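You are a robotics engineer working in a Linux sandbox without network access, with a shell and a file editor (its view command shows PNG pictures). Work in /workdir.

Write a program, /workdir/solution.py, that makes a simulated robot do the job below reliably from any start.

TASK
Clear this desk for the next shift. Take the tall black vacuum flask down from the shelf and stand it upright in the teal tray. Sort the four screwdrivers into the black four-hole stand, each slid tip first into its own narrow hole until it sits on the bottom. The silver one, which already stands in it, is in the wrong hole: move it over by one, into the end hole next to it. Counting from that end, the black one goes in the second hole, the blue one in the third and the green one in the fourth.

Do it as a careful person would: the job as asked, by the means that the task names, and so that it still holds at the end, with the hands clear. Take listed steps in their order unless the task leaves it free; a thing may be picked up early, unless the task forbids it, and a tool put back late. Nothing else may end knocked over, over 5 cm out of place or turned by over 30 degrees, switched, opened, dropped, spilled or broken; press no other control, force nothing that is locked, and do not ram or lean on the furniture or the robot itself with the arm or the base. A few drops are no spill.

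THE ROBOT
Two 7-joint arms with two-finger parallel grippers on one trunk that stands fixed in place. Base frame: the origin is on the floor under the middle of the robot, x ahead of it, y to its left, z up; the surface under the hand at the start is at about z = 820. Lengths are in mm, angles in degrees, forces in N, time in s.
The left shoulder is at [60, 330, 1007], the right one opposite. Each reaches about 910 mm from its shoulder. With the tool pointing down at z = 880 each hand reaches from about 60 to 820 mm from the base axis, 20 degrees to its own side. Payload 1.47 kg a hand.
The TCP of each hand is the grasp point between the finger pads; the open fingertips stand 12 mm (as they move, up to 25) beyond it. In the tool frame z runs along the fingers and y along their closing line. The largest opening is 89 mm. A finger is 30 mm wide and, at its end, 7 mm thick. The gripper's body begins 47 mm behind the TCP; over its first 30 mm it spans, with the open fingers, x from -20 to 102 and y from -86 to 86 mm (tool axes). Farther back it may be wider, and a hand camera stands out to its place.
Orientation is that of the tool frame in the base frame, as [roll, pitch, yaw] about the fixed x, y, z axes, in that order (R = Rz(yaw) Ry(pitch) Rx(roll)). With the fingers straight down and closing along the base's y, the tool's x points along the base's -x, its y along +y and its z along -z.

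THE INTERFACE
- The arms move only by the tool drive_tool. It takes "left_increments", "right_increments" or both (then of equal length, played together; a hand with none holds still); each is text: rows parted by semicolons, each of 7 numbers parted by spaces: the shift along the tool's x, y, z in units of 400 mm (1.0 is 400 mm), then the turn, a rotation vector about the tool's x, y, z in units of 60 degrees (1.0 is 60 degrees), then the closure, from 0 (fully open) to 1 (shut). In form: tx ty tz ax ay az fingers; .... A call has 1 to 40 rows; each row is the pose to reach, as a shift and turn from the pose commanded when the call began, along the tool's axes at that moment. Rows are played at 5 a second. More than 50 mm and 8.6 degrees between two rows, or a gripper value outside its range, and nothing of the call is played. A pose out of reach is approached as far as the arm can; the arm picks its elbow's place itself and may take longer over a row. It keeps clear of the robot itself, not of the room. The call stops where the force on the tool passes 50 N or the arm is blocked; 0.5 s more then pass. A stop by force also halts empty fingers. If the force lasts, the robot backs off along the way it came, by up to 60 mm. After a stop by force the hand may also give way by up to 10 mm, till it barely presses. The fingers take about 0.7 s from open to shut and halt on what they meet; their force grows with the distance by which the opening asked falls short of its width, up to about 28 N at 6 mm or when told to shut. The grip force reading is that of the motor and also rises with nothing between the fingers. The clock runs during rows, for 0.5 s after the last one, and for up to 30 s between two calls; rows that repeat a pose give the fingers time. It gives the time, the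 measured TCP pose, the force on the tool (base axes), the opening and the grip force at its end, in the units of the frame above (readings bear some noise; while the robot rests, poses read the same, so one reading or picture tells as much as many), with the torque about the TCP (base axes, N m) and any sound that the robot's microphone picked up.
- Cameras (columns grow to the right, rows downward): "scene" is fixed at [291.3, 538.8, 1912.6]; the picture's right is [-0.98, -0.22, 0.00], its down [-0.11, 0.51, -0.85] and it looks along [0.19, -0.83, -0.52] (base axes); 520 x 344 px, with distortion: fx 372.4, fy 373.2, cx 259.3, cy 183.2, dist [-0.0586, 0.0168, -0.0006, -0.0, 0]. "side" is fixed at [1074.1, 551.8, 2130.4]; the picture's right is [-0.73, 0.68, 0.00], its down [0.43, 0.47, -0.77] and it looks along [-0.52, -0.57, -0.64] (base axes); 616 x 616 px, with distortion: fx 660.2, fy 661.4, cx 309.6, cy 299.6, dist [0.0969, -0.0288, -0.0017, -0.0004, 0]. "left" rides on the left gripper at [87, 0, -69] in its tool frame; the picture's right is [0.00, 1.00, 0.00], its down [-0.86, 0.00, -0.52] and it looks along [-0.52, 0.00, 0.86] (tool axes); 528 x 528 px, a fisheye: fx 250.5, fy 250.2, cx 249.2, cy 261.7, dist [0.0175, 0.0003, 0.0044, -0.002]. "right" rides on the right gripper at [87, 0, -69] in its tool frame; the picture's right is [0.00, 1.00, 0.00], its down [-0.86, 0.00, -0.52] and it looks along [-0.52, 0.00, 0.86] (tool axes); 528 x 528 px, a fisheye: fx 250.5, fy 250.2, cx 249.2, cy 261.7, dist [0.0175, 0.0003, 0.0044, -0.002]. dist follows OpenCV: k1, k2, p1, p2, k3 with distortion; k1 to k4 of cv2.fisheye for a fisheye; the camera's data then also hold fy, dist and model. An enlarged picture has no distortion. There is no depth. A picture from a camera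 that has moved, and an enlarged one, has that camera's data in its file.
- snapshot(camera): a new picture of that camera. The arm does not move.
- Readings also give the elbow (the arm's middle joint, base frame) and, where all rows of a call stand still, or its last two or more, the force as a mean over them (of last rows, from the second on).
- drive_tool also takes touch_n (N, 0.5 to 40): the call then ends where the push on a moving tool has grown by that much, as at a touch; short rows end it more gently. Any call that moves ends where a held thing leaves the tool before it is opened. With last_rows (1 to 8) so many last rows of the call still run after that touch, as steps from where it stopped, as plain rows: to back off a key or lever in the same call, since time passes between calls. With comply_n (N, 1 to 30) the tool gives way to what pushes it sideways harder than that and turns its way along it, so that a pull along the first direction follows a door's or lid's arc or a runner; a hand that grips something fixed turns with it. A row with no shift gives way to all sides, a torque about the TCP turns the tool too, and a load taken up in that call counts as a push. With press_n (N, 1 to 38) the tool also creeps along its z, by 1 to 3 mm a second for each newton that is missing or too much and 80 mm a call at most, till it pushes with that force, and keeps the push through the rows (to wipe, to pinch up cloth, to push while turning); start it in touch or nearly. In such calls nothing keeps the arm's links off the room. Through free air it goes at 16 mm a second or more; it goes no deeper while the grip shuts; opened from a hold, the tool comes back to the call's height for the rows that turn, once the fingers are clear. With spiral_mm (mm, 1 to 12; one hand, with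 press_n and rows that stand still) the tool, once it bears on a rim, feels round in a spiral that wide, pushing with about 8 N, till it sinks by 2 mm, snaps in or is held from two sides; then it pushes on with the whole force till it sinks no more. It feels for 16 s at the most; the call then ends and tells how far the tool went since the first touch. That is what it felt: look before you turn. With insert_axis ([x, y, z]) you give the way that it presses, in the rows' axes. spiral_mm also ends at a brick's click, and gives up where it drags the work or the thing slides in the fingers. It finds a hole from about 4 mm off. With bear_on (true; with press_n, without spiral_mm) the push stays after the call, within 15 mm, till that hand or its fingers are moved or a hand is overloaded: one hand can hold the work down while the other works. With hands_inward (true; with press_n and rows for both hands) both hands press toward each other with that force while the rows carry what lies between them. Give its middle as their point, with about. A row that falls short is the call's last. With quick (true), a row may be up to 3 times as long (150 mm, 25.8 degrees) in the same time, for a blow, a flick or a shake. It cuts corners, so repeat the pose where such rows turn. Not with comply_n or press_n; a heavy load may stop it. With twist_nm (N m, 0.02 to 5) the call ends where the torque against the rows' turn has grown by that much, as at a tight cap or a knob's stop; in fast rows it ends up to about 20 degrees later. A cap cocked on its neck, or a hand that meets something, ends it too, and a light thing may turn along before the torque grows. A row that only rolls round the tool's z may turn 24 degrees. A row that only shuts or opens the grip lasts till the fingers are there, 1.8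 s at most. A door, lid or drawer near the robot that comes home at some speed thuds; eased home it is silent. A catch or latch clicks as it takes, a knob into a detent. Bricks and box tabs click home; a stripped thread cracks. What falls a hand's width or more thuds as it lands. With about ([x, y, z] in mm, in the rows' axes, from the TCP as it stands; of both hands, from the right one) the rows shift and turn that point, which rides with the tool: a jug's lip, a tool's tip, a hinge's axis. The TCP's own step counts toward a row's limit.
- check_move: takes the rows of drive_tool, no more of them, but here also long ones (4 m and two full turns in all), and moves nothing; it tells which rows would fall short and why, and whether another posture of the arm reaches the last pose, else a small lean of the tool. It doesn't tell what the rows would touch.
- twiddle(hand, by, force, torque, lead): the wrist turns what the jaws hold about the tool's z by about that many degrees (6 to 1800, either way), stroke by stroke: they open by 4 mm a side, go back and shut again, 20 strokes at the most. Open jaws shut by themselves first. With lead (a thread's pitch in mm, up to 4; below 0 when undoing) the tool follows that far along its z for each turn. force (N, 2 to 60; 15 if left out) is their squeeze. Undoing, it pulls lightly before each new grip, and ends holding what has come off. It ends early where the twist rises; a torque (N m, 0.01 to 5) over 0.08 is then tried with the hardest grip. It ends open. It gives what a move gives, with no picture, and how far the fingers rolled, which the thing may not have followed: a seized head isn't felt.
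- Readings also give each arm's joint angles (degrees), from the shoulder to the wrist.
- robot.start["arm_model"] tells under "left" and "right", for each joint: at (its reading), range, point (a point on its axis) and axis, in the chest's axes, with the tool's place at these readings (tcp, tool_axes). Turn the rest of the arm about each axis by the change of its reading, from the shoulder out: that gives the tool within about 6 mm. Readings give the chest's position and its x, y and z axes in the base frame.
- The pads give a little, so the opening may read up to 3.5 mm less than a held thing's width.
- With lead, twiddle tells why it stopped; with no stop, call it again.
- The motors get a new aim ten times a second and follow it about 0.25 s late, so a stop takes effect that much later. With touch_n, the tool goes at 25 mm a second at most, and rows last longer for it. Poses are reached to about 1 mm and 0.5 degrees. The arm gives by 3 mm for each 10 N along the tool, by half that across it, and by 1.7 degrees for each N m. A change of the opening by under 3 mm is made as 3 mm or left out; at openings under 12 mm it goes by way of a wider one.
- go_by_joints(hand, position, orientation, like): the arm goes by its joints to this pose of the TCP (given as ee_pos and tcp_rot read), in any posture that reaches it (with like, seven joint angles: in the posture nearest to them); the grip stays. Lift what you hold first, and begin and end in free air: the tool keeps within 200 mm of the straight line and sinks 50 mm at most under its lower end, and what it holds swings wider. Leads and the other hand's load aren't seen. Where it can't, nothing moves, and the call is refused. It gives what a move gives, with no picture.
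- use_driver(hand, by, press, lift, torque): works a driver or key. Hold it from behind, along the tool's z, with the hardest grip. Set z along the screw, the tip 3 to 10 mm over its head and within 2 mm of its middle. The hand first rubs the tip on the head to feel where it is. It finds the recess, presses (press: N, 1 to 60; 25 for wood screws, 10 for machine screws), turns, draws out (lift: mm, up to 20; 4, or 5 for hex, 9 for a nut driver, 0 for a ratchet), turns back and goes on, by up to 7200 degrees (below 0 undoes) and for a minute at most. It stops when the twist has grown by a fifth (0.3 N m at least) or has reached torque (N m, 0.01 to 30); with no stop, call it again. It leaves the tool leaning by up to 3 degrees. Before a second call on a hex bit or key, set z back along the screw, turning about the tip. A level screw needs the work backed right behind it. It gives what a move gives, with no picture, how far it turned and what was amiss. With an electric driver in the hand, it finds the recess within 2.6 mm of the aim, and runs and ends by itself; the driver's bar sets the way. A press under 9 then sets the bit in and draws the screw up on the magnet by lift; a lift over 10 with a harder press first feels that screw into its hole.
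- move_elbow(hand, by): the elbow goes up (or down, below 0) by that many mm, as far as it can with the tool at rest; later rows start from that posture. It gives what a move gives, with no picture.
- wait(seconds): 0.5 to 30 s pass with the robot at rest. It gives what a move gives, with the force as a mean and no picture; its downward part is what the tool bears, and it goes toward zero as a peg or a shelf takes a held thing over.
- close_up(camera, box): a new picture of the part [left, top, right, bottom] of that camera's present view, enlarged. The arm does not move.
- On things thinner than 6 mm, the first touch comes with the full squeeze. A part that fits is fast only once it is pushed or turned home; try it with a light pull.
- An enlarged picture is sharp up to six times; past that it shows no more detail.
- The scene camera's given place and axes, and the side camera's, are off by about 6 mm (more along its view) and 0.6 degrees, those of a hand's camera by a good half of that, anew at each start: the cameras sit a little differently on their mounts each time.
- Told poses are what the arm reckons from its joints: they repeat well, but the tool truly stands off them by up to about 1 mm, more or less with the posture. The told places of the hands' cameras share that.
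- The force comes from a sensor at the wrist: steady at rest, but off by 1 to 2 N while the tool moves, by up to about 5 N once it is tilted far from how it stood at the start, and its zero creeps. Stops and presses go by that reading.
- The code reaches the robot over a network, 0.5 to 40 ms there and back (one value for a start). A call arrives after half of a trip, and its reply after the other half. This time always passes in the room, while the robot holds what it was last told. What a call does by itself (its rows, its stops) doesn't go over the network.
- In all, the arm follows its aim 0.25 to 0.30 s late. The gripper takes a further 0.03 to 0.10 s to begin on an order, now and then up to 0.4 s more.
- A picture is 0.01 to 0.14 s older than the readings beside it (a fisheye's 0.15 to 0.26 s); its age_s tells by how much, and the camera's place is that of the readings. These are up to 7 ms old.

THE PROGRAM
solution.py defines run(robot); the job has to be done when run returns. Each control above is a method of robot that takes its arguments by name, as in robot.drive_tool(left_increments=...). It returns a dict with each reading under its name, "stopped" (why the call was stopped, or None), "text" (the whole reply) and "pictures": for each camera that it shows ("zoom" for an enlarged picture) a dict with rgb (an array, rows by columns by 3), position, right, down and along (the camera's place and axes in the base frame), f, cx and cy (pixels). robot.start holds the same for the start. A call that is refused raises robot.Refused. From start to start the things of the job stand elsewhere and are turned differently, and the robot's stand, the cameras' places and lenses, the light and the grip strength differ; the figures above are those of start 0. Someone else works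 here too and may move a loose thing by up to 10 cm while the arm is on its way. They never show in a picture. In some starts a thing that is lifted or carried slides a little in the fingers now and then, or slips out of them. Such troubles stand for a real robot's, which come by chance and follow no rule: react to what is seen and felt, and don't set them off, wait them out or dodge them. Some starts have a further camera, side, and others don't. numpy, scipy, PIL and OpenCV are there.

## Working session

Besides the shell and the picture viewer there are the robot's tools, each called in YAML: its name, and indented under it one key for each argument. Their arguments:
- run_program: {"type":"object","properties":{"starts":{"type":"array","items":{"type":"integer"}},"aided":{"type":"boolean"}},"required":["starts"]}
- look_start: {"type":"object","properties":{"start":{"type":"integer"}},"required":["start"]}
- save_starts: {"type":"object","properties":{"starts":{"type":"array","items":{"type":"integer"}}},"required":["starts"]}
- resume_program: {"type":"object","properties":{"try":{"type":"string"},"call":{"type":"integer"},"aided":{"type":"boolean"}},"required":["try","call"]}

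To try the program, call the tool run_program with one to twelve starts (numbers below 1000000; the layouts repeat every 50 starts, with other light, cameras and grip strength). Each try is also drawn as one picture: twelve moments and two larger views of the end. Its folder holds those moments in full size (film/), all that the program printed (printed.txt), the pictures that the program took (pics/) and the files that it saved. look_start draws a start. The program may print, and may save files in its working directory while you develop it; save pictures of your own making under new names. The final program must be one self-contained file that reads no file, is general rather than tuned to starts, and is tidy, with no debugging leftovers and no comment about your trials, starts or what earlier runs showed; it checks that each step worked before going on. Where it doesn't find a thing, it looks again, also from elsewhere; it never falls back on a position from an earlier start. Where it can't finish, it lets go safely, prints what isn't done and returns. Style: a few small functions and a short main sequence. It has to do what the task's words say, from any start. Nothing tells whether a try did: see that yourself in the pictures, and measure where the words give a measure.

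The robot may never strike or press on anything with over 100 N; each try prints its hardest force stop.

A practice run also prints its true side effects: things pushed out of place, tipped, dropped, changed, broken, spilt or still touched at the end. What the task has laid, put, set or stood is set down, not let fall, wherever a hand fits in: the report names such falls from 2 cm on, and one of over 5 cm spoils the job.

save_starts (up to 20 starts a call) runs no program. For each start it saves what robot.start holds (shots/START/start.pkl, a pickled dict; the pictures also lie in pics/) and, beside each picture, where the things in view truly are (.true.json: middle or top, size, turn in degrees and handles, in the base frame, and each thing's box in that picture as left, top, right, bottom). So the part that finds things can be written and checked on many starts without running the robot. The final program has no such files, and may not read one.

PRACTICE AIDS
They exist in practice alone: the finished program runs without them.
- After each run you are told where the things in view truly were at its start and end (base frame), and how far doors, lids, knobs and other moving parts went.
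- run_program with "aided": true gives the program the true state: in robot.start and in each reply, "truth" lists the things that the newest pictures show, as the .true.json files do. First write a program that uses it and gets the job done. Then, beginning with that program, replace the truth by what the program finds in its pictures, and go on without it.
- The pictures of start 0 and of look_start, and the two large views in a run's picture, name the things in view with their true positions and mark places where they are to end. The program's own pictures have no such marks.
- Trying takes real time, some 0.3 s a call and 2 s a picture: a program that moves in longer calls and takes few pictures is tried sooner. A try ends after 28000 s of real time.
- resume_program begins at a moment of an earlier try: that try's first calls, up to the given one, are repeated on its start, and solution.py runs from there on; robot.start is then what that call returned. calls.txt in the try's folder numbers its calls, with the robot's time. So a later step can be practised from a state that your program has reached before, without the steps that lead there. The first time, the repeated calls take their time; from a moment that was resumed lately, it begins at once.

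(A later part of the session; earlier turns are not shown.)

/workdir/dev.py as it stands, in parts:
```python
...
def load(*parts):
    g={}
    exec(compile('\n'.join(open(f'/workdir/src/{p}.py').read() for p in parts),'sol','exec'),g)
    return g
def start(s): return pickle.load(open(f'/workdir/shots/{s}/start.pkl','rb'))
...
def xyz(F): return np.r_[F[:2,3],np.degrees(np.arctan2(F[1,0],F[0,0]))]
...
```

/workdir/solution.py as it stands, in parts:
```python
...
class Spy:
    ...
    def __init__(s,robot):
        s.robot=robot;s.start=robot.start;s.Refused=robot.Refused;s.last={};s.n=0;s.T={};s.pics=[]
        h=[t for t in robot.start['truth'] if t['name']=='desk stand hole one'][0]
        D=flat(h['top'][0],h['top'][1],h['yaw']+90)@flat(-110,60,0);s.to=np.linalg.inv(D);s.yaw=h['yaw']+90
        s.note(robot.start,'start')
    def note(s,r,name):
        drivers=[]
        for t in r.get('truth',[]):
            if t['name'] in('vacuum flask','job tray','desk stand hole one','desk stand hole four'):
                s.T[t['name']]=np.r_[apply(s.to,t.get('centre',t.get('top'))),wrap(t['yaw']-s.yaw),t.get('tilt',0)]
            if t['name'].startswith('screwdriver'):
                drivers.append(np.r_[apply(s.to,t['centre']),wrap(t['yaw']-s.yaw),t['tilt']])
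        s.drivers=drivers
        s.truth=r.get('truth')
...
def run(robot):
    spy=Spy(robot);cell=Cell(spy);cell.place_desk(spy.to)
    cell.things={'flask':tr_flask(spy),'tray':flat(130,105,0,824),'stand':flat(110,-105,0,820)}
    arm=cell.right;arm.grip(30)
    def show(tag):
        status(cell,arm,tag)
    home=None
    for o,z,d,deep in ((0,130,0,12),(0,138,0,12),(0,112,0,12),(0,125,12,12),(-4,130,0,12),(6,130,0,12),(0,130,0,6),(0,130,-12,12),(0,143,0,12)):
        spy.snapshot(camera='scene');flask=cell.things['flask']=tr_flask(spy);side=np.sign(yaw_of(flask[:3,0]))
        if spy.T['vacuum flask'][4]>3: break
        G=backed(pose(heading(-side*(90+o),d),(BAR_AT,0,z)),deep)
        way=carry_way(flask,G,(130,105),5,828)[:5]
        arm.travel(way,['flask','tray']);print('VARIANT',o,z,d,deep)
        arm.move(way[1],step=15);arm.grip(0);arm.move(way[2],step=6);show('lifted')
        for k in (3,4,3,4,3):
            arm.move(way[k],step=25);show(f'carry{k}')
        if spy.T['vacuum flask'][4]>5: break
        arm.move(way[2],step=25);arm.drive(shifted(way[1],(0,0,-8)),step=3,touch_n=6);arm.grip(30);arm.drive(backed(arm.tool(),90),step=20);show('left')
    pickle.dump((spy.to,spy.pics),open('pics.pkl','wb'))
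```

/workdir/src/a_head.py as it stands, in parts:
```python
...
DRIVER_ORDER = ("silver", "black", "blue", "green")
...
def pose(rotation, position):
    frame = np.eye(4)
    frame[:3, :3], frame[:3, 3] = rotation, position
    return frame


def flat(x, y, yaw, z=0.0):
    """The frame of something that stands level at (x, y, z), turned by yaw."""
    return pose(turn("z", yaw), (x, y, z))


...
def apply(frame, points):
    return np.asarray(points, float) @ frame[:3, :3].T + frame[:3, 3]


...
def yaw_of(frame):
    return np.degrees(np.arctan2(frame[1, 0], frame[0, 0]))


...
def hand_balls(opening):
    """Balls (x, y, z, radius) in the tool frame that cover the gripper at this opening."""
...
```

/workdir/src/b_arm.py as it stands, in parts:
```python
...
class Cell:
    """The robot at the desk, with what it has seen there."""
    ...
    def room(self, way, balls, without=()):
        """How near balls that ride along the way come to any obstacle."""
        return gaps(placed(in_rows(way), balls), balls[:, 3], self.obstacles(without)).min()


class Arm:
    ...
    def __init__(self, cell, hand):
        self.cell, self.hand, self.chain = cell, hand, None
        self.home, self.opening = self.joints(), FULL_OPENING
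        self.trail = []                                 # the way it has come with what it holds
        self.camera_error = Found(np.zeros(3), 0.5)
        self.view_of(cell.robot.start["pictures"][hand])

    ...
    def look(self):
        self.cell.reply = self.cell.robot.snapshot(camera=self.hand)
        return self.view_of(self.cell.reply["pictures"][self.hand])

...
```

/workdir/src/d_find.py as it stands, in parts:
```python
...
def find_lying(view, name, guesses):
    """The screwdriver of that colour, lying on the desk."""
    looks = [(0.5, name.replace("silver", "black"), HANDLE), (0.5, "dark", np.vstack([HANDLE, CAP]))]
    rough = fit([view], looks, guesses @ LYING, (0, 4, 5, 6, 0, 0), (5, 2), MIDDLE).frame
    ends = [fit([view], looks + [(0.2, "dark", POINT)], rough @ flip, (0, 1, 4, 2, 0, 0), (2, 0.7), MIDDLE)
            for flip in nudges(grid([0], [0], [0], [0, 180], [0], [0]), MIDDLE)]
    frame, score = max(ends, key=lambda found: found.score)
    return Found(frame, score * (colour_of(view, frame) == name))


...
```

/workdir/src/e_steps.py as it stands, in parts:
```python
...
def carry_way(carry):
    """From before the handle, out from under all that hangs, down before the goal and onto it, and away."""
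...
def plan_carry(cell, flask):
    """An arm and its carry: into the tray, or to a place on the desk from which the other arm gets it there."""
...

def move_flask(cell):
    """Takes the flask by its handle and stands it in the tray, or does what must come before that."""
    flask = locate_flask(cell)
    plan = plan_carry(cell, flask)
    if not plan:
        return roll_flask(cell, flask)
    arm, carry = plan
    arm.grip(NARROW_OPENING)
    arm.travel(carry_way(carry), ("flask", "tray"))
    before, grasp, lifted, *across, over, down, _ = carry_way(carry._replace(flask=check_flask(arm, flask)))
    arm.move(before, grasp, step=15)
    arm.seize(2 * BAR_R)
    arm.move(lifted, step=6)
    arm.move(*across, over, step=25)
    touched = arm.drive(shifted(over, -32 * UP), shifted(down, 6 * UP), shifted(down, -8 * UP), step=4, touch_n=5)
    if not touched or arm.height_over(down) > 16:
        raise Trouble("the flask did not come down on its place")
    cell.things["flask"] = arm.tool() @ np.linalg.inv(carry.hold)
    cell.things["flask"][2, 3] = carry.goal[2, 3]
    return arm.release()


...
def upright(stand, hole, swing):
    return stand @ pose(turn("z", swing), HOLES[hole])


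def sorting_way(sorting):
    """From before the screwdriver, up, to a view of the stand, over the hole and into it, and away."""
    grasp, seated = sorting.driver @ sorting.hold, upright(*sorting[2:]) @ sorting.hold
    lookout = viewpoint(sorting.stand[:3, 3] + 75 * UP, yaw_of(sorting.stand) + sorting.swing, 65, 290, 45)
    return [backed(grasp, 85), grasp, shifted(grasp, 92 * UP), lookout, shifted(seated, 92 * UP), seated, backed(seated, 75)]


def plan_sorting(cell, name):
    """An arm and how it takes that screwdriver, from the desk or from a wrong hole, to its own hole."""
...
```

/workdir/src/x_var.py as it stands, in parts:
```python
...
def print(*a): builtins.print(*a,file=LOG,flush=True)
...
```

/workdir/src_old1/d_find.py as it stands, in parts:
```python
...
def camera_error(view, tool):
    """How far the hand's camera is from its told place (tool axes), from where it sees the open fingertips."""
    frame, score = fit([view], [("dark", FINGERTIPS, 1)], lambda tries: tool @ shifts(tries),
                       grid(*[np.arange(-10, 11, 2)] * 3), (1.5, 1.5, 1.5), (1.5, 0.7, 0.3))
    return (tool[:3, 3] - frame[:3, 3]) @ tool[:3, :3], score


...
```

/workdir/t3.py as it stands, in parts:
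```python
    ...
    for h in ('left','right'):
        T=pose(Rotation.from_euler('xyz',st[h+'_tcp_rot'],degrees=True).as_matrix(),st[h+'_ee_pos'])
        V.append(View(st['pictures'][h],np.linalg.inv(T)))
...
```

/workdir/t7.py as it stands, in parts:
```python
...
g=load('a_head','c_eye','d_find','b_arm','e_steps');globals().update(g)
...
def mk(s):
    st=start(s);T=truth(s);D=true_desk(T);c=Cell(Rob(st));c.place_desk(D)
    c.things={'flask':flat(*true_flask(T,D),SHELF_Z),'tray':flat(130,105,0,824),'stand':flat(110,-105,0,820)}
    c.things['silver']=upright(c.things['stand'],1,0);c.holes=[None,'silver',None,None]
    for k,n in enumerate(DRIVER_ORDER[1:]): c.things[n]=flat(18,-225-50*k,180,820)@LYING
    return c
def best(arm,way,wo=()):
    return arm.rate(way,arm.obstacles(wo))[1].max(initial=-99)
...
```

```bash
cd /workdir && cat > t8.py <<'E'
from t7 import *
def desc(p):
    if not p: return None
    arm,c=p;return f"{arm.hand} dip {-np.degrees(np.arcsin(c.hold[2,2])):.0f} goal {xyz(c.goal).round()} slack {best(arm,carry_way(c),('flask','tray')):.0f} room {arm.cell.room(carry_way(c),hand_balls(29),('flask','tray')):.0f}"
for s in map(int,sys.argv[1:]):
    c=mk(s);c.reply=dict(c.reply,right_grip_width=29,left_grip_width=29);f=c.things['flask'];t=time.time()
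    p=plan_carry(c,f);txt=desc(p)
    if not p:
        x,y,z=f[:3,3];yaw=yaw_of(f)
        for aim in (100,112,88,124):
            aim*=np.sign(yaw);run=np.radians(aim-yaw)*50
            p=-555<y-run<-172 and plan_carry(c,flat(210,y-run,aim,z))
            if p: txt=f'ROLL {aim} run {run:.0f} '+desc(p);break
    print(s,xyz(f).round(),txt,round(time.time()-t,1),flush=True)
    if s in(0,3,5,8,11):
        c.things['flask']=flat(120,105,110,828)
        for k,n in enumerate(DRIVER_ORDER):
            g['search']=lambda cell,name,*a:cell.things[name]
            try:
                arm,so=plan_sorting(c,n);print('   ',n,arm.hand,so.swing,round(best(arm,sorting_way(so))),round(c.room(sorting_way(so),hand_balls(20),[n])))
            except Trouble as e: print('   ',e)
            c.holes=[*DRIVER_ORDER[:k+1],None,None,None][:4];c.things[n]=upright(c.things['stand'],k,0)
E
export OMP_NUM_THREADS=1; python t8.py $(seq 0 2 29) > v/a.txt & OMP_NUM_THREADS=1 python t8.py $(seq 1 2 29) > v/b.txt; wait; cat v/a.txt v/b.txt
```

```text
0 [ 188. -244.   76.] ROLL 112.0 run 31 right dip 12 goal [120. 105. 110.] slack 41 room 26 1.2
    silver right 85 37 17
    black right 85 32 1
    blue right 85 31 1
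    green right 85 36 1
2 [ 199. -357.   98.] right dip 12 goal [120. 105. 110.] slack 41 room 26 1.0
4 [ 197. -331.   70.] right dip 12 goal [120. 105. 110.] slack 31 room 14 0.9
6 [ 194. -249.  -47.] ROLL -100.0 run -46 right dip 12 goal [120. 105. -70.] slack 43 room 20 1.0
8 [ 199. -227.  -90.] right dip 12 goal [120. 105. -70.] slack 42 room 20 0.9
    silver right 85 37 17
    black right 85 33 1
    blue right 85 35 1
    green right 85 28 1
10 [ 191. -212.  -79.] right dip 12 goal [120. 105. -70.] slack 38 room 20 0.8
12 [ 189. -295.  -74.] right dip 12 goal [120. 105. -70.] slack 32 room 20 0.9
14 [ 198. -266.   50.] ROLL 100.0 run 44 right dip 12 goal [120. 105. 110.] slack 41 room 26 1.0
16 [ 200. -318.   70.] ROLL 100.0 run 26 right dip 12 goal [120. 105. 110.] slack 41 room 26 1.1
18 [ 208. -368.  -79.] right dip 12 goal [120. 105. -70.] slack 25 room 18 0.8
20 [ 196. -372.  -78.] right dip 12 goal [120. 105. -70.] slack 20 room 20 1.0
22 [ 192. -280.  -72.] right dip 12 goal [120. 105. -70.] slack 25 room 20 0.7
24 [ 196. -295.  -79.] right dip 12 goal [120. 105. -70.] slack 33 room 20 0.9
26 [ 190. -240.  -62.] right dip 12 goal [120. 105. -70.] slack 30 room 8 0.6
28 [ 198. -475.   69.] ROLL 100.0 run 27 right dip -0 goal [ 100. -450.   75.] slack 28 room 49 6.7
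1 [ 192. -235.  -59.] ROLL -100.0 run -36 right dip 12 goal [120. 105. -70.] slack 43 room 20 1.0
3 [ 208. -242.   89.] ROLL 112.0 run 20 right dip 12 goal [120. 105. 110.] slack 41 room 23 1.2
    silver right 85 37 17
    black right 85 23 1
    blue right 85 16 1
    green right 75 12 1
5 [ 197. -189.  -90.] right dip 12 goal [120. 105. -70.] slack 33 room 20 0.8
    silver right 85 37 17
    black right 85 36 1
    blue right 85 15 1
    green right 85 1 1
7 [ 210. -316.  -81.] right dip 12 goal [120. 105. -70.] slack 39 room 20 0.8
9 [ 198. -279.  -81.] right dip 12 goal [120. 105. -70.] slack 40 room 20 0.8
11 [ 184. -404.  -80.] right dip -12 goal [ 100. -450. -105.] slack 19 room 43 5.6
    silver right 75 56 17
    black right 85 36 1
    blue right 85 36 1
    green right 85 36 1
13 [ 208. -423.  108.] right dip -0 goal [ 100. -450.   75.] slack 5 room 58 3.1
15 [ 210. -299.  -82.] right dip 12 goal [120. 105. -70.] slack 45 room 20 1.0
17 [ 210. -329.  110.] right dip 12 goal [120. 105. 110.] slack 41 room 26 0.9
19 [ 197. -276.  -51.] ROLL -100.0 run -43 right dip 12 goal [120. 105. -70.] slack 45 room 20 0.9
21 [ 190. -267.   50.] ROLL 100.0 run 44 right dip 12 goal [120. 105. 110.] slack 41 room 26 1.0
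23 [ 181. -385.   91.] right dip -12 goal [ 100. -450.   75.] slack 15 room 24 4.0
25 [ 210. -349. -106.] right dip 12 goal [120. 105. -70.] slack 41 room 20 1.0
27 [ 210. -286. -101.] right dip 12 goal [120. 105. -70.] slack 51 room 20 0.9
29 [ 192. -285.  -92.] right dip 12 goal [120. 105. -70.] slack 41 room 20 0.9
```

```bash
cd /workdir && cat > src/x_spy.py <<'E'


# ---- development logger
import pickle,time,builtins,sys,traceback
LOG=open('log.txt','w')
np.set_printoptions(precision=1,suppress=True,linewidth=220)
def log(*a): builtins.print(*a,file=LOG,flush=True)
def print(*a): builtins.print(*a);log('>>>',*a)
class Spy:
    def __init__(s,robot):
        s.robot=robot;s.start=robot.start;s.Refused=robot.Refused;s.n=0;s.T={};s.pics=[];s.drivers=[];s.to=None;s.cell=None;s.last=robot.start
        h=[t for t in robot.start.get('truth',[]) if t['name']=='desk stand hole one']
        if h:
            h=h[0];s.to=np.linalg.inv(flat(h['top'][0],h['top'][1],h['yaw']+90)@flat(-110,60,0));s.yaw=h['yaw']+90;s.note(robot.start)
            log('truth',s.state())
    def note(s,r):
        if s.to is None or 'truth' not in r: return
        drivers=[]
        for t in r['truth']:
            if t['name'] in('vacuum flask','job tray','desk stand hole one'):
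                v=np.r_[apply(s.to,t.get('centre',t.get('top'))),(t['yaw']-s.yaw+180)%360-180,t.get('tilt',0)]
                if t['name']=='vacuum flask': v[:3]-=(23*np.cos(np.radians(v[3])),23*np.sin(np.radians(v[3])),106)
                s.T[t['name'].split()[1]]=v
            if t['name']=='screwdriver': drivers.append(np.r_[apply(s.to,t['centre']),(t['yaw']-s.yaw+180)%360-180,t['tilt']])
        s.drivers=drivers
    def state(s): return ' '.join(f'{k}{v.round().astype(int).tolist()}' for k,v in s.T.items())+' sd'+''.join(str(d.round().astype(int).tolist()) for d in s.drivers)
    def __getattr__(s,name):
        def call(**kw):
            old=dict(s.T);od=s.drivers;s.n+=1
            f=sys._getframe(1);names=[]
            while f and f.f_code.co_name!='_run':
                if f.f_code.co_name not in('wrapped','attempt','<genexpr>','play'): names.append(f.f_code.co_name)
                f=f.f_back
            where='/'.join(names[::-1])
            try: r=getattr(s.robot,name)(**kw)
            except s.Refused as e: log('  REFUSED',s.n,where,str(e)[:150]);raise
            s.note(r);s.last=r
            hand=kw.get('hand',kw.get('camera','left' if 'left_increments' in kw else 'right'));hand=hand if hand in('left','right') else 'right'
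            to=s.cell.to_desk;p=apply(to,r[hand+'_ee_pos']);arm=getattr(s.cell,hand)
            held=bool(arm.trail)
            for k in old:
                if np.abs(old[k]-s.T[k])[:4].max()>2.5 and not(k=='flask' and (held or 'roll' in where and 'travel' not in where)): log('  CHANGE',s.n,where,k,old[k],s.T[k],'tcp',p)
            if not held and len(od)==len(s.drivers):
                for a,b in zip(od,s.drivers):
                    if a[4]>45 and b[4]>45 and 2.5<np.abs(a-b)[:4].max() and abs(abs(a-b)[1]-50)>2: log('  CHANGE',s.n,where,'driver',a,b,'tcp',p)
            if r.get('stopped'): log('  STOP',s.n,where,p,r['stopped'][:90])
            if 'press_n' in kw: log('  PRESS',s.n,where,p,r['text'][:160].replace('\n',' '))
            if held and s.to is not None:
                T=s.to@pose(Rotation.from_euler('xyz',r[hand+'_tcp_rot'],degrees=True).as_matrix(),r[hand+'_ee_pos']);I=np.linalg.inv(T)
                if 'move_flask' in where or 'sort' not in where and r[hand+'_grip_width']>14.4: log('   held',s.n,p.round(),'flask',s.T['flask'],'dz',round(T[2,3]-s.T['flask'][2],1),'w',r[hand+'_grip_width'],'Fz',r[hand+'_contact_force'][2])
                else:
                    for d in s.drivers:
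                        if np.linalg.norm(d[:3]-T[:3,3])<65: log('   held',s.n,p.round(),apply(I,d[:3]),d[4],'w',r[hand+'_grip_width'])
            if name=='snapshot':
                s.pics.append((f'{s.n} '+'/'.join(n for n in names[::-1] if n not in('look','look_at')),hand,to,dict(r,pictures=None),r['pictures'][kw['camera']],arm.camera_error[0]))
            return r
        return call
def short(v):
    if isinstance(v,Found): return short(v.frame)+f' s={v.score:.2f}'
    if isinstance(v,np.ndarray) and v.shape==(4,4):
        return str(np.r_[v[:3,3],yaw_of(v) if abs(v[2,2])>.7 else np.degrees(np.arctan2(v[1,2],v[0,2]))])
    if isinstance(v,tuple) and len(v)==2 and isinstance(v[0],Arm):
        c=v[1];return v[0].hand+(f' swing {c.swing}' if isinstance(c,Sorting) else f' dip {-np.degrees(np.arcsin(c.hold[2,2])):.0f} goal {short(c.goal)}')
    return str(v)
def traced(name,before=False):
    fn=globals()[name]
    def wrapped(*a,**k):
        words=[x for x in a if isinstance(x,(str,int))]
        if before: log(SPY.n,f't={SPY.last["time_s"]:.0f}','==',name,*words,SPY.state() if name=='survey' else '')
        r=fn(*a,**k)
        if not before or r is not None: log('  ',SPY.n,name,*words,short(r))
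        return r
    globals()[name]=wrapped
for n in 'find_desk find_mat find_tray find_stand find_flask find_lying find_standing plan_carry plan_sorting check_flask colour_of slide_in'.split():
    if n!='colour_of': traced(n)
for n in 'locate_desk survey move_flask roll_flask sort_driver'.split(): traced(n,True)
_init=Cell.__init__
def init(self,robot): SPY.cell=self;_init(self,robot)
Cell.__init__=init
_run=run
_run.__code__=_run.__code__.replace(co_name='_run')
def run(robot):
    global SPY
    SPY=Spy(robot);t=time.process_time()
    try: _run(SPY)
    except Exception: print(traceback.format_exc())
    finally:
        log('END',SPY.n,'calls t',SPY.last['time_s'],'cpu',round(time.process_time()-t),SPY.state(),'cam',SPY.cell.right.camera_error,SPY.cell.left.camera_error)
        pickle.dump(SPY.pics,open('pics.pkl','wb'))
E
cat > mk.sh <<'E'
#!/bin/bash
cd /workdir/src; cat a_head.py c_eye.py d_find.py b_arm.py e_steps.py $1 > ../solution.py; cd ..; python -c "import solution"; wc -l solution.py
E
cat > pv.py <<'E'
# pv.py RUN cols idx... : montage of a logged run's pictures
import sys,pickle,cv2,glob,numpy as np
P=pickle.load(open(glob.glob(f'/workdir/runs/{sys.argv[1]}*/pics.pkl')[0],'rb'))
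if len(sys.argv)<3: print([(i,p[0]) for i,p in enumerate(P)]);sys.exit()
cols=int(sys.argv[2]);ims=[]
for i in map(int,sys.argv[3:]):
    im=(255*(P[i][4]['rgb'][...,::-1]/255.)**.8).astype(np.uint8)[:430,10:500].copy();cv2.putText(im,f'{i}:'+P[i][0][-38:],(5,15),0,.5,(0,255,255),1);ims.append(im)
while len(ims)%cols: ims.append(ims[0]*0)
cv2.imwrite('/workdir/v/m.png',np.vstack([np.hstack(ims[i:i+cols]) for i in range(0,len(ims),cols)]))
E
./mk.sh x_spy.py
```

```text
1133 solution.py
```

run_program:
  starts: [2,6]
  aided: true

```text
start 2: the program crashed; ended at 10 s after 5 calls; force stops 0; side effects: none; picture: runs/015_start2/film.png
truly, at the start (base frame, mm): vacuum flask middle [507.0, -704.0, 1416.0], turned 53.0 degrees; job tray middle [771.0, -346.0, 836.0], turned -135.0 degrees; screwdriver middle [622.0, -471.0, 890.0], turned -135.0 degrees; desk stand hole one top [640.0, -449.0, 828.0], turned -135.0 degrees; screwdriver middle [473.0, -515.0, 826.0], turned -135.0 degrees; desk stand hole two top [619.0, -470.0, 828.0], turned -135.0 degrees; screwdriver middle [437.0, -550.0, 826.0], turned -135.0 degrees; desk stand hole three top [598.0, -491.0, 828.0], turned -135.0 degrees; screwdriver middle [402.0, -586.0, 826.0], turned -135.0 degrees; desk stand hole four top [576.0, -513.0, 828.0], turned -135.0 degrees; light bar wall switch middle [398.0, -879.0, 1067.0], turned to 12.0 degrees (shut -12.0, open 12.0); solder reel middle [226.0, -1117.0, 1353.0], turned -135.0 degrees; ceramic fuse middle [64.0, -771.0, 824.0], turned -115.0 degrees; solder reel middle [226.0, -1117.0, 1379.0], turned -95.0 degrees; lithium cell middle [230.0, -930.0, 852.0], turned -135.0 degrees; contact plate middle [106.0, -884.0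, 832.0], turned -135.0 degrees
truly, at the end (base frame, mm): vacuum flask middle [507.0, -704.0, 1416.0], turned 53.0 degrees; job tray middle [771.0, -346.0, 836.0], turned -135.0 degrees; screwdriver middle [622.0, -471.0, 890.0], turned -135.0 degrees; desk stand hole one top [640.0, -449.0, 828.0], turned -135.0 degrees; screwdriver middle [473.0, -515.0, 826.0], turned -135.0 degrees; desk stand hole two top [619.0, -470.0, 828.0], turned -135.0 degrees; screwdriver middle [437.0, -550.0, 826.0], turned -135.0 degrees; desk stand hole three top [598.0, -491.0, 828.0], turned -135.0 degrees; screwdriver middle [402.0, -586.0, 826.0], turned -135.0 degrees; desk stand hole four top [576.0, -513.0, 828.0], turned -135.0 degrees; hot air wand cord middle [743.0, -375.0, 1198.0]; shelf power supply power switch middle [659.0, -410.0, 1335.0], turned to 12.0 degrees (shut -12.0, open 12.0); shelf power supply output button middle [611.0, -459.0, 1378.0], slid to -0.0 (shut 0.0, open 3.0); shelf power supply voltage dial middle [645.0, -415.0, 1374.0], turned to 120.0 degrees (shut 0.0, open 240.0); screwdriver stand middle [608.0, -481.0, 857.0], turned -135.0 degrees; shelf power supply middle [713.0, -521.0, 1390.0], turned -135.0 degrees
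truly, parts that move: light bar wall switch turns from -12 (shut) to 12 (open) degrees: 12 at the start, 12 to 12 on the way, 12 at the end; shelf power supply output button slides from 0 (shut) to 3 (open) mm: -0 at the start, -0 to -0 on the way, -0 at the end; shelf power supply power switch turns from -12 (shut) to 12 (open) degrees: 12 at the start, 12 to 12 on the way, 12 at the end; shelf power supply voltage dial turns from 0 (shut) to 240 (open) degrees: 120 at the start, 120 to 120 on the way, 120 at the end
Traceback (most recent call last):
  File "solution.py", line 1129, in run
    try: _run(SPY)
         ~~~~^^^^^
  File "solution.py", line 1032, in _run
    attempt(cell, locate_desk)
    ~~~~~~~^^^^^^^^^^^^^^^^^^^
  File "solution.py", line 1020, in attempt
    return step(cell, *arguments)
  File "solution.py", line 1114, in wrapped
    r=fn(*a,**k)
  File "solution.py", line 773, in locate_desk
    mat = find_mat([cell.right.look_at(MAT_MIDDLE - (60, 250, 0), bearing, 70, 430, 55)])
                    ~~~~~~~~~~~~~~~~~~^^^^^^^^^^^^^^^^^^^^^^^^^^^^^^^^^^^^^^^^^^^^^^^^^
  File "solution.py", line 603, in look_at
    return self.look()
           ~~~~~~~~~^^
  File "solution.py", line 591, in look
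    self.cell.reply = self.cell.robot.snapshot(camera=self.hand)
                      ~~~~~~~~~~~~~~~~~~~~~~~~^^^^^^^^^^^^^^^^^^
  File "solution.py", line 1083, in call
    to=s.cell.to_desk;p=apply(to,r[hand+'_ee_pos']);arm=getattr(s.cell,hand)
                                 ~^^^^^^^^^^^^^^^^
KeyError: 'right_ee_pos'

Traceback (most recent call last):
  File "solution.py", line 1132, in run
    log('END',SPY.n,'calls t',SPY.last['time_s'],'cpu',round(time.process_time()-t),SPY.state(),'cam',SPY.cell.right.camera_error,SPY.cell.left.camera_error)
                              ~~~~~~~~^^^^^^^^^^
KeyError: 'time_s'

start 6: the program crashed; ended at 10 s after 5 calls; force stops 0; side effects: none; picture: runs/015_start6/film.png
truly, at the start (base frame, mm): vacuum flask middle [565.0, -665.0, 1416.0], turned -92.0 degrees; job tray middle [771.0, -346.0, 836.0], turned -135.0 degrees; screwdriver middle [622.0, -471.0, 890.0], turned -135.0 degrees; desk stand hole one top [640.0, -449.0, 828.0], turned -135.0 degrees; screwdriver middle [473.0, -515.0, 826.0], turned -135.0 degrees; desk stand hole two top [619.0, -470.0, 828.0], turned -135.0 degrees; screwdriver middle [437.0, -550.0, 826.0], turned -135.0 degrees; desk stand hole three top [598.0, -491.0, 828.0], turned -135.0 degrees; screwdriver middle [402.0, -586.0, 826.0], turned -135.0 degrees; desk stand hole four top [576.0, -513.0, 828.0], turned -135.0 degrees; light bar wall switch middle [398.0, -879.0, 1067.0], turned to 12.0 degrees (shut -12.0, open 12.0); solder reel middle [226.0, -1117.0, 1353.0], turned -135.0 degrees; ceramic fuse middle [64.0, -771.0, 824.0], turned -115.0 degrees; solder reel middle [226.0, -1117.0, 1379.0], turned -95.0 degrees; lithium cell middle [230.0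, -930.0, 852.0], turned -135.0 degrees; contact plate middle [106.0, -884.0, 832.0], turned -135.0 degrees
truly, at the end (base frame, mm): vacuum flask middle [565.0, -665.0, 1416.0], turned -92.0 degrees; job tray middle [771.0, -346.0, 836.0], turned -135.0 degrees; screwdriver middle [622.0, -471.0, 890.0], turned -135.0 degrees; desk stand hole one top [640.0, -449.0, 828.0], turned -135.0 degrees; screwdriver middle [473.0, -515.0, 826.0], turned -135.0 degrees; desk stand hole two top [619.0, -470.0, 828.0], turned -135.0 degrees; screwdriver middle [437.0, -550.0, 826.0], turned -135.0 degrees; desk stand hole three top [598.0, -491.0, 828.0], turned -135.0 degrees; screwdriver middle [402.0, -586.0, 826.0], turned -135.0 degrees; desk stand hole four top [576.0, -513.0, 828.0], turned -135.0 degrees; hot air wand cord middle [743.0, -375.0, 1198.0]; shelf power supply power switch middle [659.0, -410.0, 1335.0], turned to 12.0 degrees (shut -12.0, open 12.0); shelf power supply output button middle [611.0, -459.0, 1378.0], slid to -0.0 (shut 0.0, open 3.0); shelf power supply voltage dial middle [645.0, -415.0, 1374.0], turned to 120.0 degrees (shut 0.0, open 240.0); screwdriver stand middle [608.0, -481.0, 857.0], turned -135.0 degrees; shelf power supply middle [713.0, -521.0, 1390.0], turned -135.0 degrees
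truly, parts that move: light bar wall switch turns from -12 (shut) to 12 (open) degrees: 12 at the start, 12 to 12 on the way, 12 at the end; shelf power supply output button slides from 0 (shut) to 3 (open) mm: -0 at the start, -0 to -0 on the way, -0 at the end; shelf power supply power switch turns from -12 (shut) to 12 (open) degrees: 12 at the start, 12 to 12 on the way, 12 at the end; shelf power supply voltage dial turns from 0 (shut) to 240 (open) degrees: 120 at the start, 120 to 120 on the way, 120 at the end
Traceback (most recent call last):
  File "solution.py", line 1129, in run
    try: _run(SPY)
         ~~~~^^^^^
  File "solution.py", line 1032, in _run
    attempt(cell, locate_desk)
    ~~~~~~~^^^^^^^^^^^^^^^^^^^
  File "solution.py", line 1020, in attempt
    return step(cell, *arguments)
  File "solution.py", line 1114, in wrapped
    r=fn(*a,**k)
  File "solution.py", line 773, in locate_desk
    mat = find_mat([cell.right.look_at(MAT_MIDDLE - (60, 250, 0), bearing, 70, 430, 55)])
                    ~~~~~~~~~~~~~~~~~~^^^^^^^^^^^^^^^^^^^^^^^^^^^^^^^^^^^^^^^^^^^^^^^^^
  File "solution.py", line 603, in look_at
    return self.look()
           ~~~~~~~~~^^
  File "solution.py", line 591, in look
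    self.cell.reply = self.cell.robot.snapshot(camera=self.hand)
                      ~~~~~~~~~~~~~~~~~~~~~~~~^^^^^^^^^^^^^^^^^^
  File "solution.py", line 1083, in call
    to=s.cell.to_desk;p=apply(to,r[hand+'_ee_pos']);arm=getattr(s.cell,hand)
                                 ~^^^^^^^^^^^^^^^^
KeyError: 'right_ee_pos'

Traceback (most recent call last):
  File "solution.py", line 1132, in run
    log('END',SPY.n,'calls t',SPY.last['time_s'],'cpu',round(time.process_time()-t),SPY.state(),'cam',SPY.cell.right.camera_error,SPY.cell.left.camera_error)
                              ~~~~~~~~^^^^^^^^^^
KeyError: 'time_s'
```

```bash
cd /workdir; ls; cat mk.sh; wc -l src/*.py; cat src/a_head.py
```

```text
dev.py
devlib.py
e1.py
log.txt
meas.py
mk.sh
mont.py
pics
pv.py
runs
shots
show.py
solution.py
src
src_old1
start0
t1.py
t2.py
t3.py
t4.py
t5.py
t6.py
t7.py
t8.py
t_carry.py
t_ins.py
tab.py
v
#!/bin/bash
cd /workdir/src; cat a_head.py c_eye.py d_find.py b_arm.py e_steps.py $1 > ../solution.py; cd ..; python -c "import solution"; wc -l solution.py
  270 src/a_head.py
  237 src/b_arm.py
  140 src/c_eye.py
  106 src/d_find.py
  291 src/e_steps.py
  129 src/x_aided.py
   89 src/x_spy.py
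   77 src/x_var.py
 1339 total
"""Clears the desk: the flask goes from the shelf into the tray, the screwdrivers into their stand.

All work is done in the desk frame (mm, degrees): the origin is on the floor under the desk's front
edge, level with the right end of the blue mat; x points to the wall, y to the left, z up.
"""
import contextlib
import itertools
import warnings
from collections import Counter, namedtuple

import cv2
import numpy as np
from scipy.spatial.transform import Rotation

warnings.filterwarnings("ignore", "Gimbal lock")
RNG = np.random.default_rng(0)
UP = np.array([0.0, 0.0, 1.0])

# The workplace. Furniture and equipment to keep clear of are boxes (low corner, high corner).
DESK_Z, MAT_Z, SHELF_Z, WALL_X = 820.0, 824.0, 1310.0, 260.0
MAT_MIDDLE, MAT_SIZE = np.array([169.0, 258.0, MAT_Z]), (300.0, 520.0)
STATION_MIDDLE, STATION_SIZE = np.array([163.0, 174.0, 1375.0]), (100.0, 225.0)
FURNITURE = [
    ((0, -650, 700), (500, 2000, DESK_Z)),          # desk
    ((-450, -2500, 0), (500, -640, DESK_Z)),        # side desk
    ((-250, -2500, DESK_Z), (500, -670, 1000)),     # things on the side desk
    ((150, -650, 1278), (500, 2000, SHELF_Z)),      # shelf
    ((170, -2500, 1290), (500, -720, 1420)),        # side shelf
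    ((WALL_X, -605, 0), (500, -105, 2500)),         # pillar
    ((238, -605, DESK_Z), (500, -105, 850)),        # skirting
    ((240, -190, DESK_Z), (500, -105, 1280)),       # post
    ((165, -200, 1130), (500, -150, 1280)),         # shelf bracket
    ((238, -600, 1010), (500, -490, 1125)),         # wall switch
    ((246, -180, 1365), (500, -150, 2500)),         # cable duct
    ((400, -2500, 0), (500, 2000, 2500)),           # wall
    ((80, -122, 1305), (500, 5, 1640)),             # power supply and the bags on it
    ((110, 5, 1190), (500, 2000, 1480)),            # rework station and its short cord
    ((122, 25, 1050), (145, 105, 1310)),            # its long cord
    ((-10, 290, DESK_Z), (500, 2000, 1290)),        # microscope
    ((-410, 200, 0), (-190, 800, 1080)),            # chair back
    ((-430, 260, 1080), (-190, 800, 1420)),         # headrest
    ((-410, 190, 0), (0, 800, 760)),                # seat
]

# The things of the job.
FLASK_R, FLASK_H, BAR_AT, BAR_R, BAR_GRIP = 50.0, 212.0, 85.3, 7.4, 128.0
TRAY_SIZE, TRAY_FLOOR, TRAY_RIM = (200.0, 130.0), 828.0, 849.0
STAND_SIZE, STAND_TOP, HOLE_FLOOR, HOLE_PITCH = (50.0, 130.0), 895.0, 828.0, 30.0
DRIVER_LEN, DRIVER_R, DRIVER_GRIP = 124.0, 6.1, 103.0
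DRIVER_ORDER = ("silver", "black", "blue", "green")
BOUNDS = {"flask": ((-50, -50, 0), (93, 50, FLASK_H)), "tray": ((-100, -65, 0), (100, 65, 25)),
          "stand": ((-25, -65, 0), (25, 65, 75)), **{name: ((-6, -6, 0), (6, 6, DRIVER_LEN)) for name in DRIVER_ORDER}}

# The robot.
FULL_OPENING, WIDE_OPENING, NARROW_OPENING = 88.8, 38.0, 29.0
CAMERA = np.array([87.0, 0.0, -69.0])
STILL = np.tile(np.eye(4), (4, 1, 1))
AMPLE, SCANT = 40.0, 8.0        # slack that is enough, and the least that will do

# Choices, the preferred first. A view is (point, bearing, slope, distance, the fingers' dip).
STAND_VIEW = (15, 50, 320, 40)
LOOKOUTS = [((110, -200, 860), 40, 55, 340, 35), ((110, -400, 830), 0, 65, 320, 45), ((130, 30, 860), 40, 50, 340, 35)]
RELAYS = [(100, -450, -15), (70, -430, -20), (130, -420, -15), (70, -500, -25)]
SWINGS = (85, 75, 65, 50, 100, 0, 20, -20, -85)
TRIES = {"flask": 9, **dict.fromkeys(DRIVER_ORDER, 4)}


class Trouble(Exception):
    """A step did not work out."""


# ---------------------------------------------------------------- geometry

def turn(axis, degrees):
    return Rotation.from_euler(axis, degrees, degrees=True).as_matrix()


def pose(rotation, position):
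    frame = np.eye(4)
    frame[:3, :3], frame[:3, 3] = rotation, position
    return frame


def flat(x, y, yaw, z=0.0):
    """The frame of something that stands level at (x, y, z), turned by yaw."""
    return pose(turn("z", yaw), (x, y, z))


def shifted(frame, offset):
    return pose(frame[:3, :3], frame[:3, 3] + offset)


def backed(frame, distance):
    """The tool pose drawn back along its own fingers."""
    return shifted(frame, -distance * frame[:3, 2])


def apply(frame, points):
    return np.asarray(points, float) @ frame[:3, :3].T + frame[:3, 3]


def heading(yaw, dip=0.0):
    """Tool axes with the fingers pointing along yaw and dipping by dip, the camera on top."""
    return turn("z", yaw) @ turn("y", dip) @ np.array([[0, 0, 1], [0, -1, 0], [1, 0, 0]], float)


def viewpoint(point, bearing, slope, distance, dip):
    """The tool pose in which the hand's camera looks at the point along that bearing, down that slope."""
    axes = heading(bearing, dip)
    return pose(axes, point - distance * heading(bearing, slope)[:, 2] - axes @ CAMERA)


def yaw_of(frame):
    return np.degrees(np.arctan2(frame[1, 0], frame[0, 0]))


def unit(vectors):
    return vectors / np.linalg.norm(vectors, axis=-1, keepdims=True)


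def grid(*axes):
    return np.array(list(itertools.product(*axes)), float)


def in_rows(poses, step=40.0, swing=7.0):
    """Straight lines through the poses, cut into rows of at most step mm and swing degrees."""
    rows = [poses[0]]
    for a, b in zip(poses, poses[1:]):
        twist = Rotation.from_matrix(a[:3, :3].T @ b[:3, :3]).as_rotvec()
        shift = b[:3, 3] - a[:3, 3]
        count = int(max(np.linalg.norm(shift) / step, np.degrees(np.linalg.norm(twist)) / swing)) + 1
        for part in np.arange(1, count + 1) / count:
            rotation = a[:3, :3] @ Rotation.from_rotvec(twist * part).as_matrix()
            rows.append(pose(rotation, a[:3, 3] + shift * part))
    return np.array(rows)


def climb(score, guesses, spread, rounds=10, count=120):
    """The parameters that score best: from the best guess on, by ever finer random tries."""
    guesses = np.atleast_2d(np.asarray(guesses, float))
    scores = score(guesses)
    best, top = guesses[scores.argmax()], scores.max()
    for level in range(rounds):
        tries = best + RNG.normal(size=(count, len(best))) * np.multiply(spread, 0.7 ** level)
        scores = score(tries)
        if scores.max() > top:
            best, top = tries[scores.argmax()], scores.max()
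    return best


# ---------------------------------------------------------------- keeping clear

def block(frame, low, high):
    """An obstacle: the box between two corners, given in that frame."""
    low, high = np.array(low, float), np.array(high, float)
    return frame @ pose(np.eye(3), (low + high) / 2), (high - low) / 2


def gaps(centres, radii, blocks):
    """The least distance between each set of balls (..., ball, 3) and the obstacles."""
    least = np.full(centres.shape[:-2], np.inf)
    for frame, half in blocks:
        beyond = np.abs((centres - frame[:3, 3]) @ frame[:3, :3]) - half
        outside = np.maximum(beyond, 0)
        distance = np.sqrt(np.einsum("...i,...i", outside, outside)) + np.minimum(beyond.max(-1), 0)
        least = np.minimum(least, (distance - radii).min(-1))
    return least


def hand_balls(opening):
    """Balls (x, y, z, radius) in the tool frame that cover the gripper at this opening."""
    half, tip = opening / 2, fingertip(opening)
    balls = [(95, 0, -78, 24), (58, 0, -108, 14), (-32, 0, -88, 26), (-32, 0, -110, 26), (0, 0, -150, 46)]
    for side in (-1, 1):
        balls += [(x, side * (half + 3.5), tip - 4, 4) for x in (-11, 11)]
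        balls += [(0, side * (half + 6), tip - 32, 16), (0, side * (42 + 0.4 * opening), -46 - 0.2 * opening, 12),
                  (0, side * 30, -60, 25), (0, side * 20, -105, 34)]
    return np.array(balls, float)


def fingertip(opening):
    """How far beyond the TCP the fingertips stand."""
    return np.sqrt(55.0 ** 2 - (opening / 2 - 8.9) ** 2) - 30.0


def placed(frames, balls):
    """The centres of balls that ride with each of the frames."""
    return np.einsum("...ij,bj->...bi", frames[..., :3, :3], balls[:, :3]) + frames[..., None, :3, 3]


class Chain:
    """One arm's kinematics in the desk frame, for many postures at a time."""

    def __init__(self, start, hand, to_desk):
        model = start["arm_model"][hand]
        chest = to_desk @ pose(np.array(start["chest axes"]).T, start["chest position"])
        self.zero, (self.low, self.high) = np.array(model["at"]), np.array(model["range"]).T
        self.points = apply(chest, model["point"])
        self.axes = unit(np.array(model["axis"]) @ chest[:3, :3].T)
        self.tool = chest @ pose(np.array(model["tool_axes"]).T, model["tcp"])
        self.trunk = [block(chest, (-110, -440, -400), (170, 440, -260)),      # plate
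                      block(chest, (-110, -55, -400), (20, 55, 800)),          # mast
                      block(chest, (-150, -90, 480), (110, 90, 800))]          # head

    def forward(self, postures):
        """The tool's frames, a point on each joint's axis, and those axes."""
        link = np.broadcast_to(np.eye(4), (len(postures), 4, 4))
        points, axes = [], []
        for point, axis, angle in zip(self.points, self.axes, np.radians(postures - self.zero).T):
            points.append(link[:, :3, :3] @ point + link[:, :3, 3])
            axes.append(link[:, :3, :3] @ axis)
            cross, joint = np.cross(np.eye(3), axis), np.tile(np.eye(4), (len(postures), 1, 1))
            joint[:, :3, :3] += np.sin(angle)[:, None, None] * cross + (1 - np.cos(angle))[:, None, None] * (cross @ cross)
            joint[:, :3, 3] = point - joint[:, :3, :3] @ point
            link = link @ joint
        return link @ self.tool, np.stack(points, 1), np.stack(axes, 1)

    def solve(self, target, postures, steps):
        """Moves the postures to the pose by the least joint motion, as the robot does; gives the miss too."""
        for _ in range(steps):
            tools, points, axes = self.forward(postures)
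            twist = Rotation.from_matrix(target[:3, :3] @ tools[:, :3, :3].transpose(0, 2, 1)).as_rotvec()
            error = np.hstack([target[:3, 3] - tools[:, :3, 3], 200 * twist])
            jacobian = np.concatenate([np.cross(axes, tools[:, None, :3, 3] - points), 200 * axes], 2)
            weights = np.linalg.solve(jacobian.transpose(0, 2, 1) @ jacobian + 50 * np.eye(6), error[..., None])
            change = np.degrees(jacobian @ weights)[..., 0]
            change /= np.maximum(1, np.abs(change).max(1, keepdims=True) / 25)
            postures = np.clip(postures + change, self.low, self.high)
        return postures, np.linalg.norm(error, axis=1)

    def link_balls(self, postures):
        """The tool's frames, and the centres and radii of balls that cover the links, shoulder first."""
        tools, points, axes = self.forward(postures)
        shoulder, elbow, wrist = points[:, 1], points[:, 3], points[:, 4]
        bend = wrist + axes[:, 4] * np.sum((elbow - wrist) * axes[:, 4], 1, keepdims=True)
        balls = [(shoulder - 180 * UP, 65), (shoulder - 90 * UP, 65), (shoulder, 85),
                 ((shoulder + points[:, 2]) / 2, 70), (elbow, 95), (bend, 62),
                 ((2 * bend + wrist) / 3, 60), ((bend + 2 * wrist) / 3, 60),
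                 (wrist + 35 * axes[:, 5], 50), (wrist - 35 * axes[:, 5], 50),
                 (tools[:, :3, 3] - 243 * tools[:, :3, 2], 48), (tools[:, :3, 3] - 195 * tools[:, :3, 2], 43)]
        return tools, np.stack([c for c, _ in balls], 1), np.array([r for _, r in balls], float)

    def slack(self, postures, blocks, hand, with_hand=False):
        """How much room (in mm or the like) each posture leaves to the obstacles, itself and its limits."""
        tools, centres, radii = self.link_balls(postures)
        centres, radii = np.concatenate([centres, placed(tools, hand)], 1), np.concatenate([radii, hand[:, 3]])
        moving = slice(3, None if with_hand else 12)
        room = gaps(centres[:, moving], radii[moving], blocks)
        trunk = gaps(centres[:, 3:], radii[3:], self.trunk) - 15
        apart = np.linalg.norm(centres[:, :4, None] - centres[:, None, 8:], axis=-1) - radii[:4, None] - radii[8:]
        limits = np.minimum(postures - self.low, self.high - postures).min(1)
        stretch = postures[:, 3] - 25
        return np.min([room, trunk, apart.min((1, 2)), 2 * limits - 4, 2 * stretch], 0)

    def trace(self, postures, rows, blocks, hand):
        """The least slack on the way when the rows are driven from each of the postures."""
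        way, least = [], np.full(len(postures), np.inf)
        for row in rows:
            reached, miss = self.solve(row, postures, 4)
            least = np.minimum(least, np.where(miss < 2, 100 - 3 * np.abs(reached - postures).max(1), -100))
            postures = reached
            way.append(reached)
        return np.minimum(least, self.slack(np.concatenate(way), blocks, hand).reshape(len(rows), -1).min(0))

    def postures_at(self, target, near):
        """Many postures that put the tool at the pose."""
        seeds = np.vstack([near + RNG.normal(size=(30, 7)) * np.linspace(0, 50, 30)[:, None],
                           RNG.uniform(self.low, self.high, (150, 7))])
        postures, miss = self.solve(target, np.clip(seeds, self.low, self.high), 30)
        return postures[miss < 1]
```

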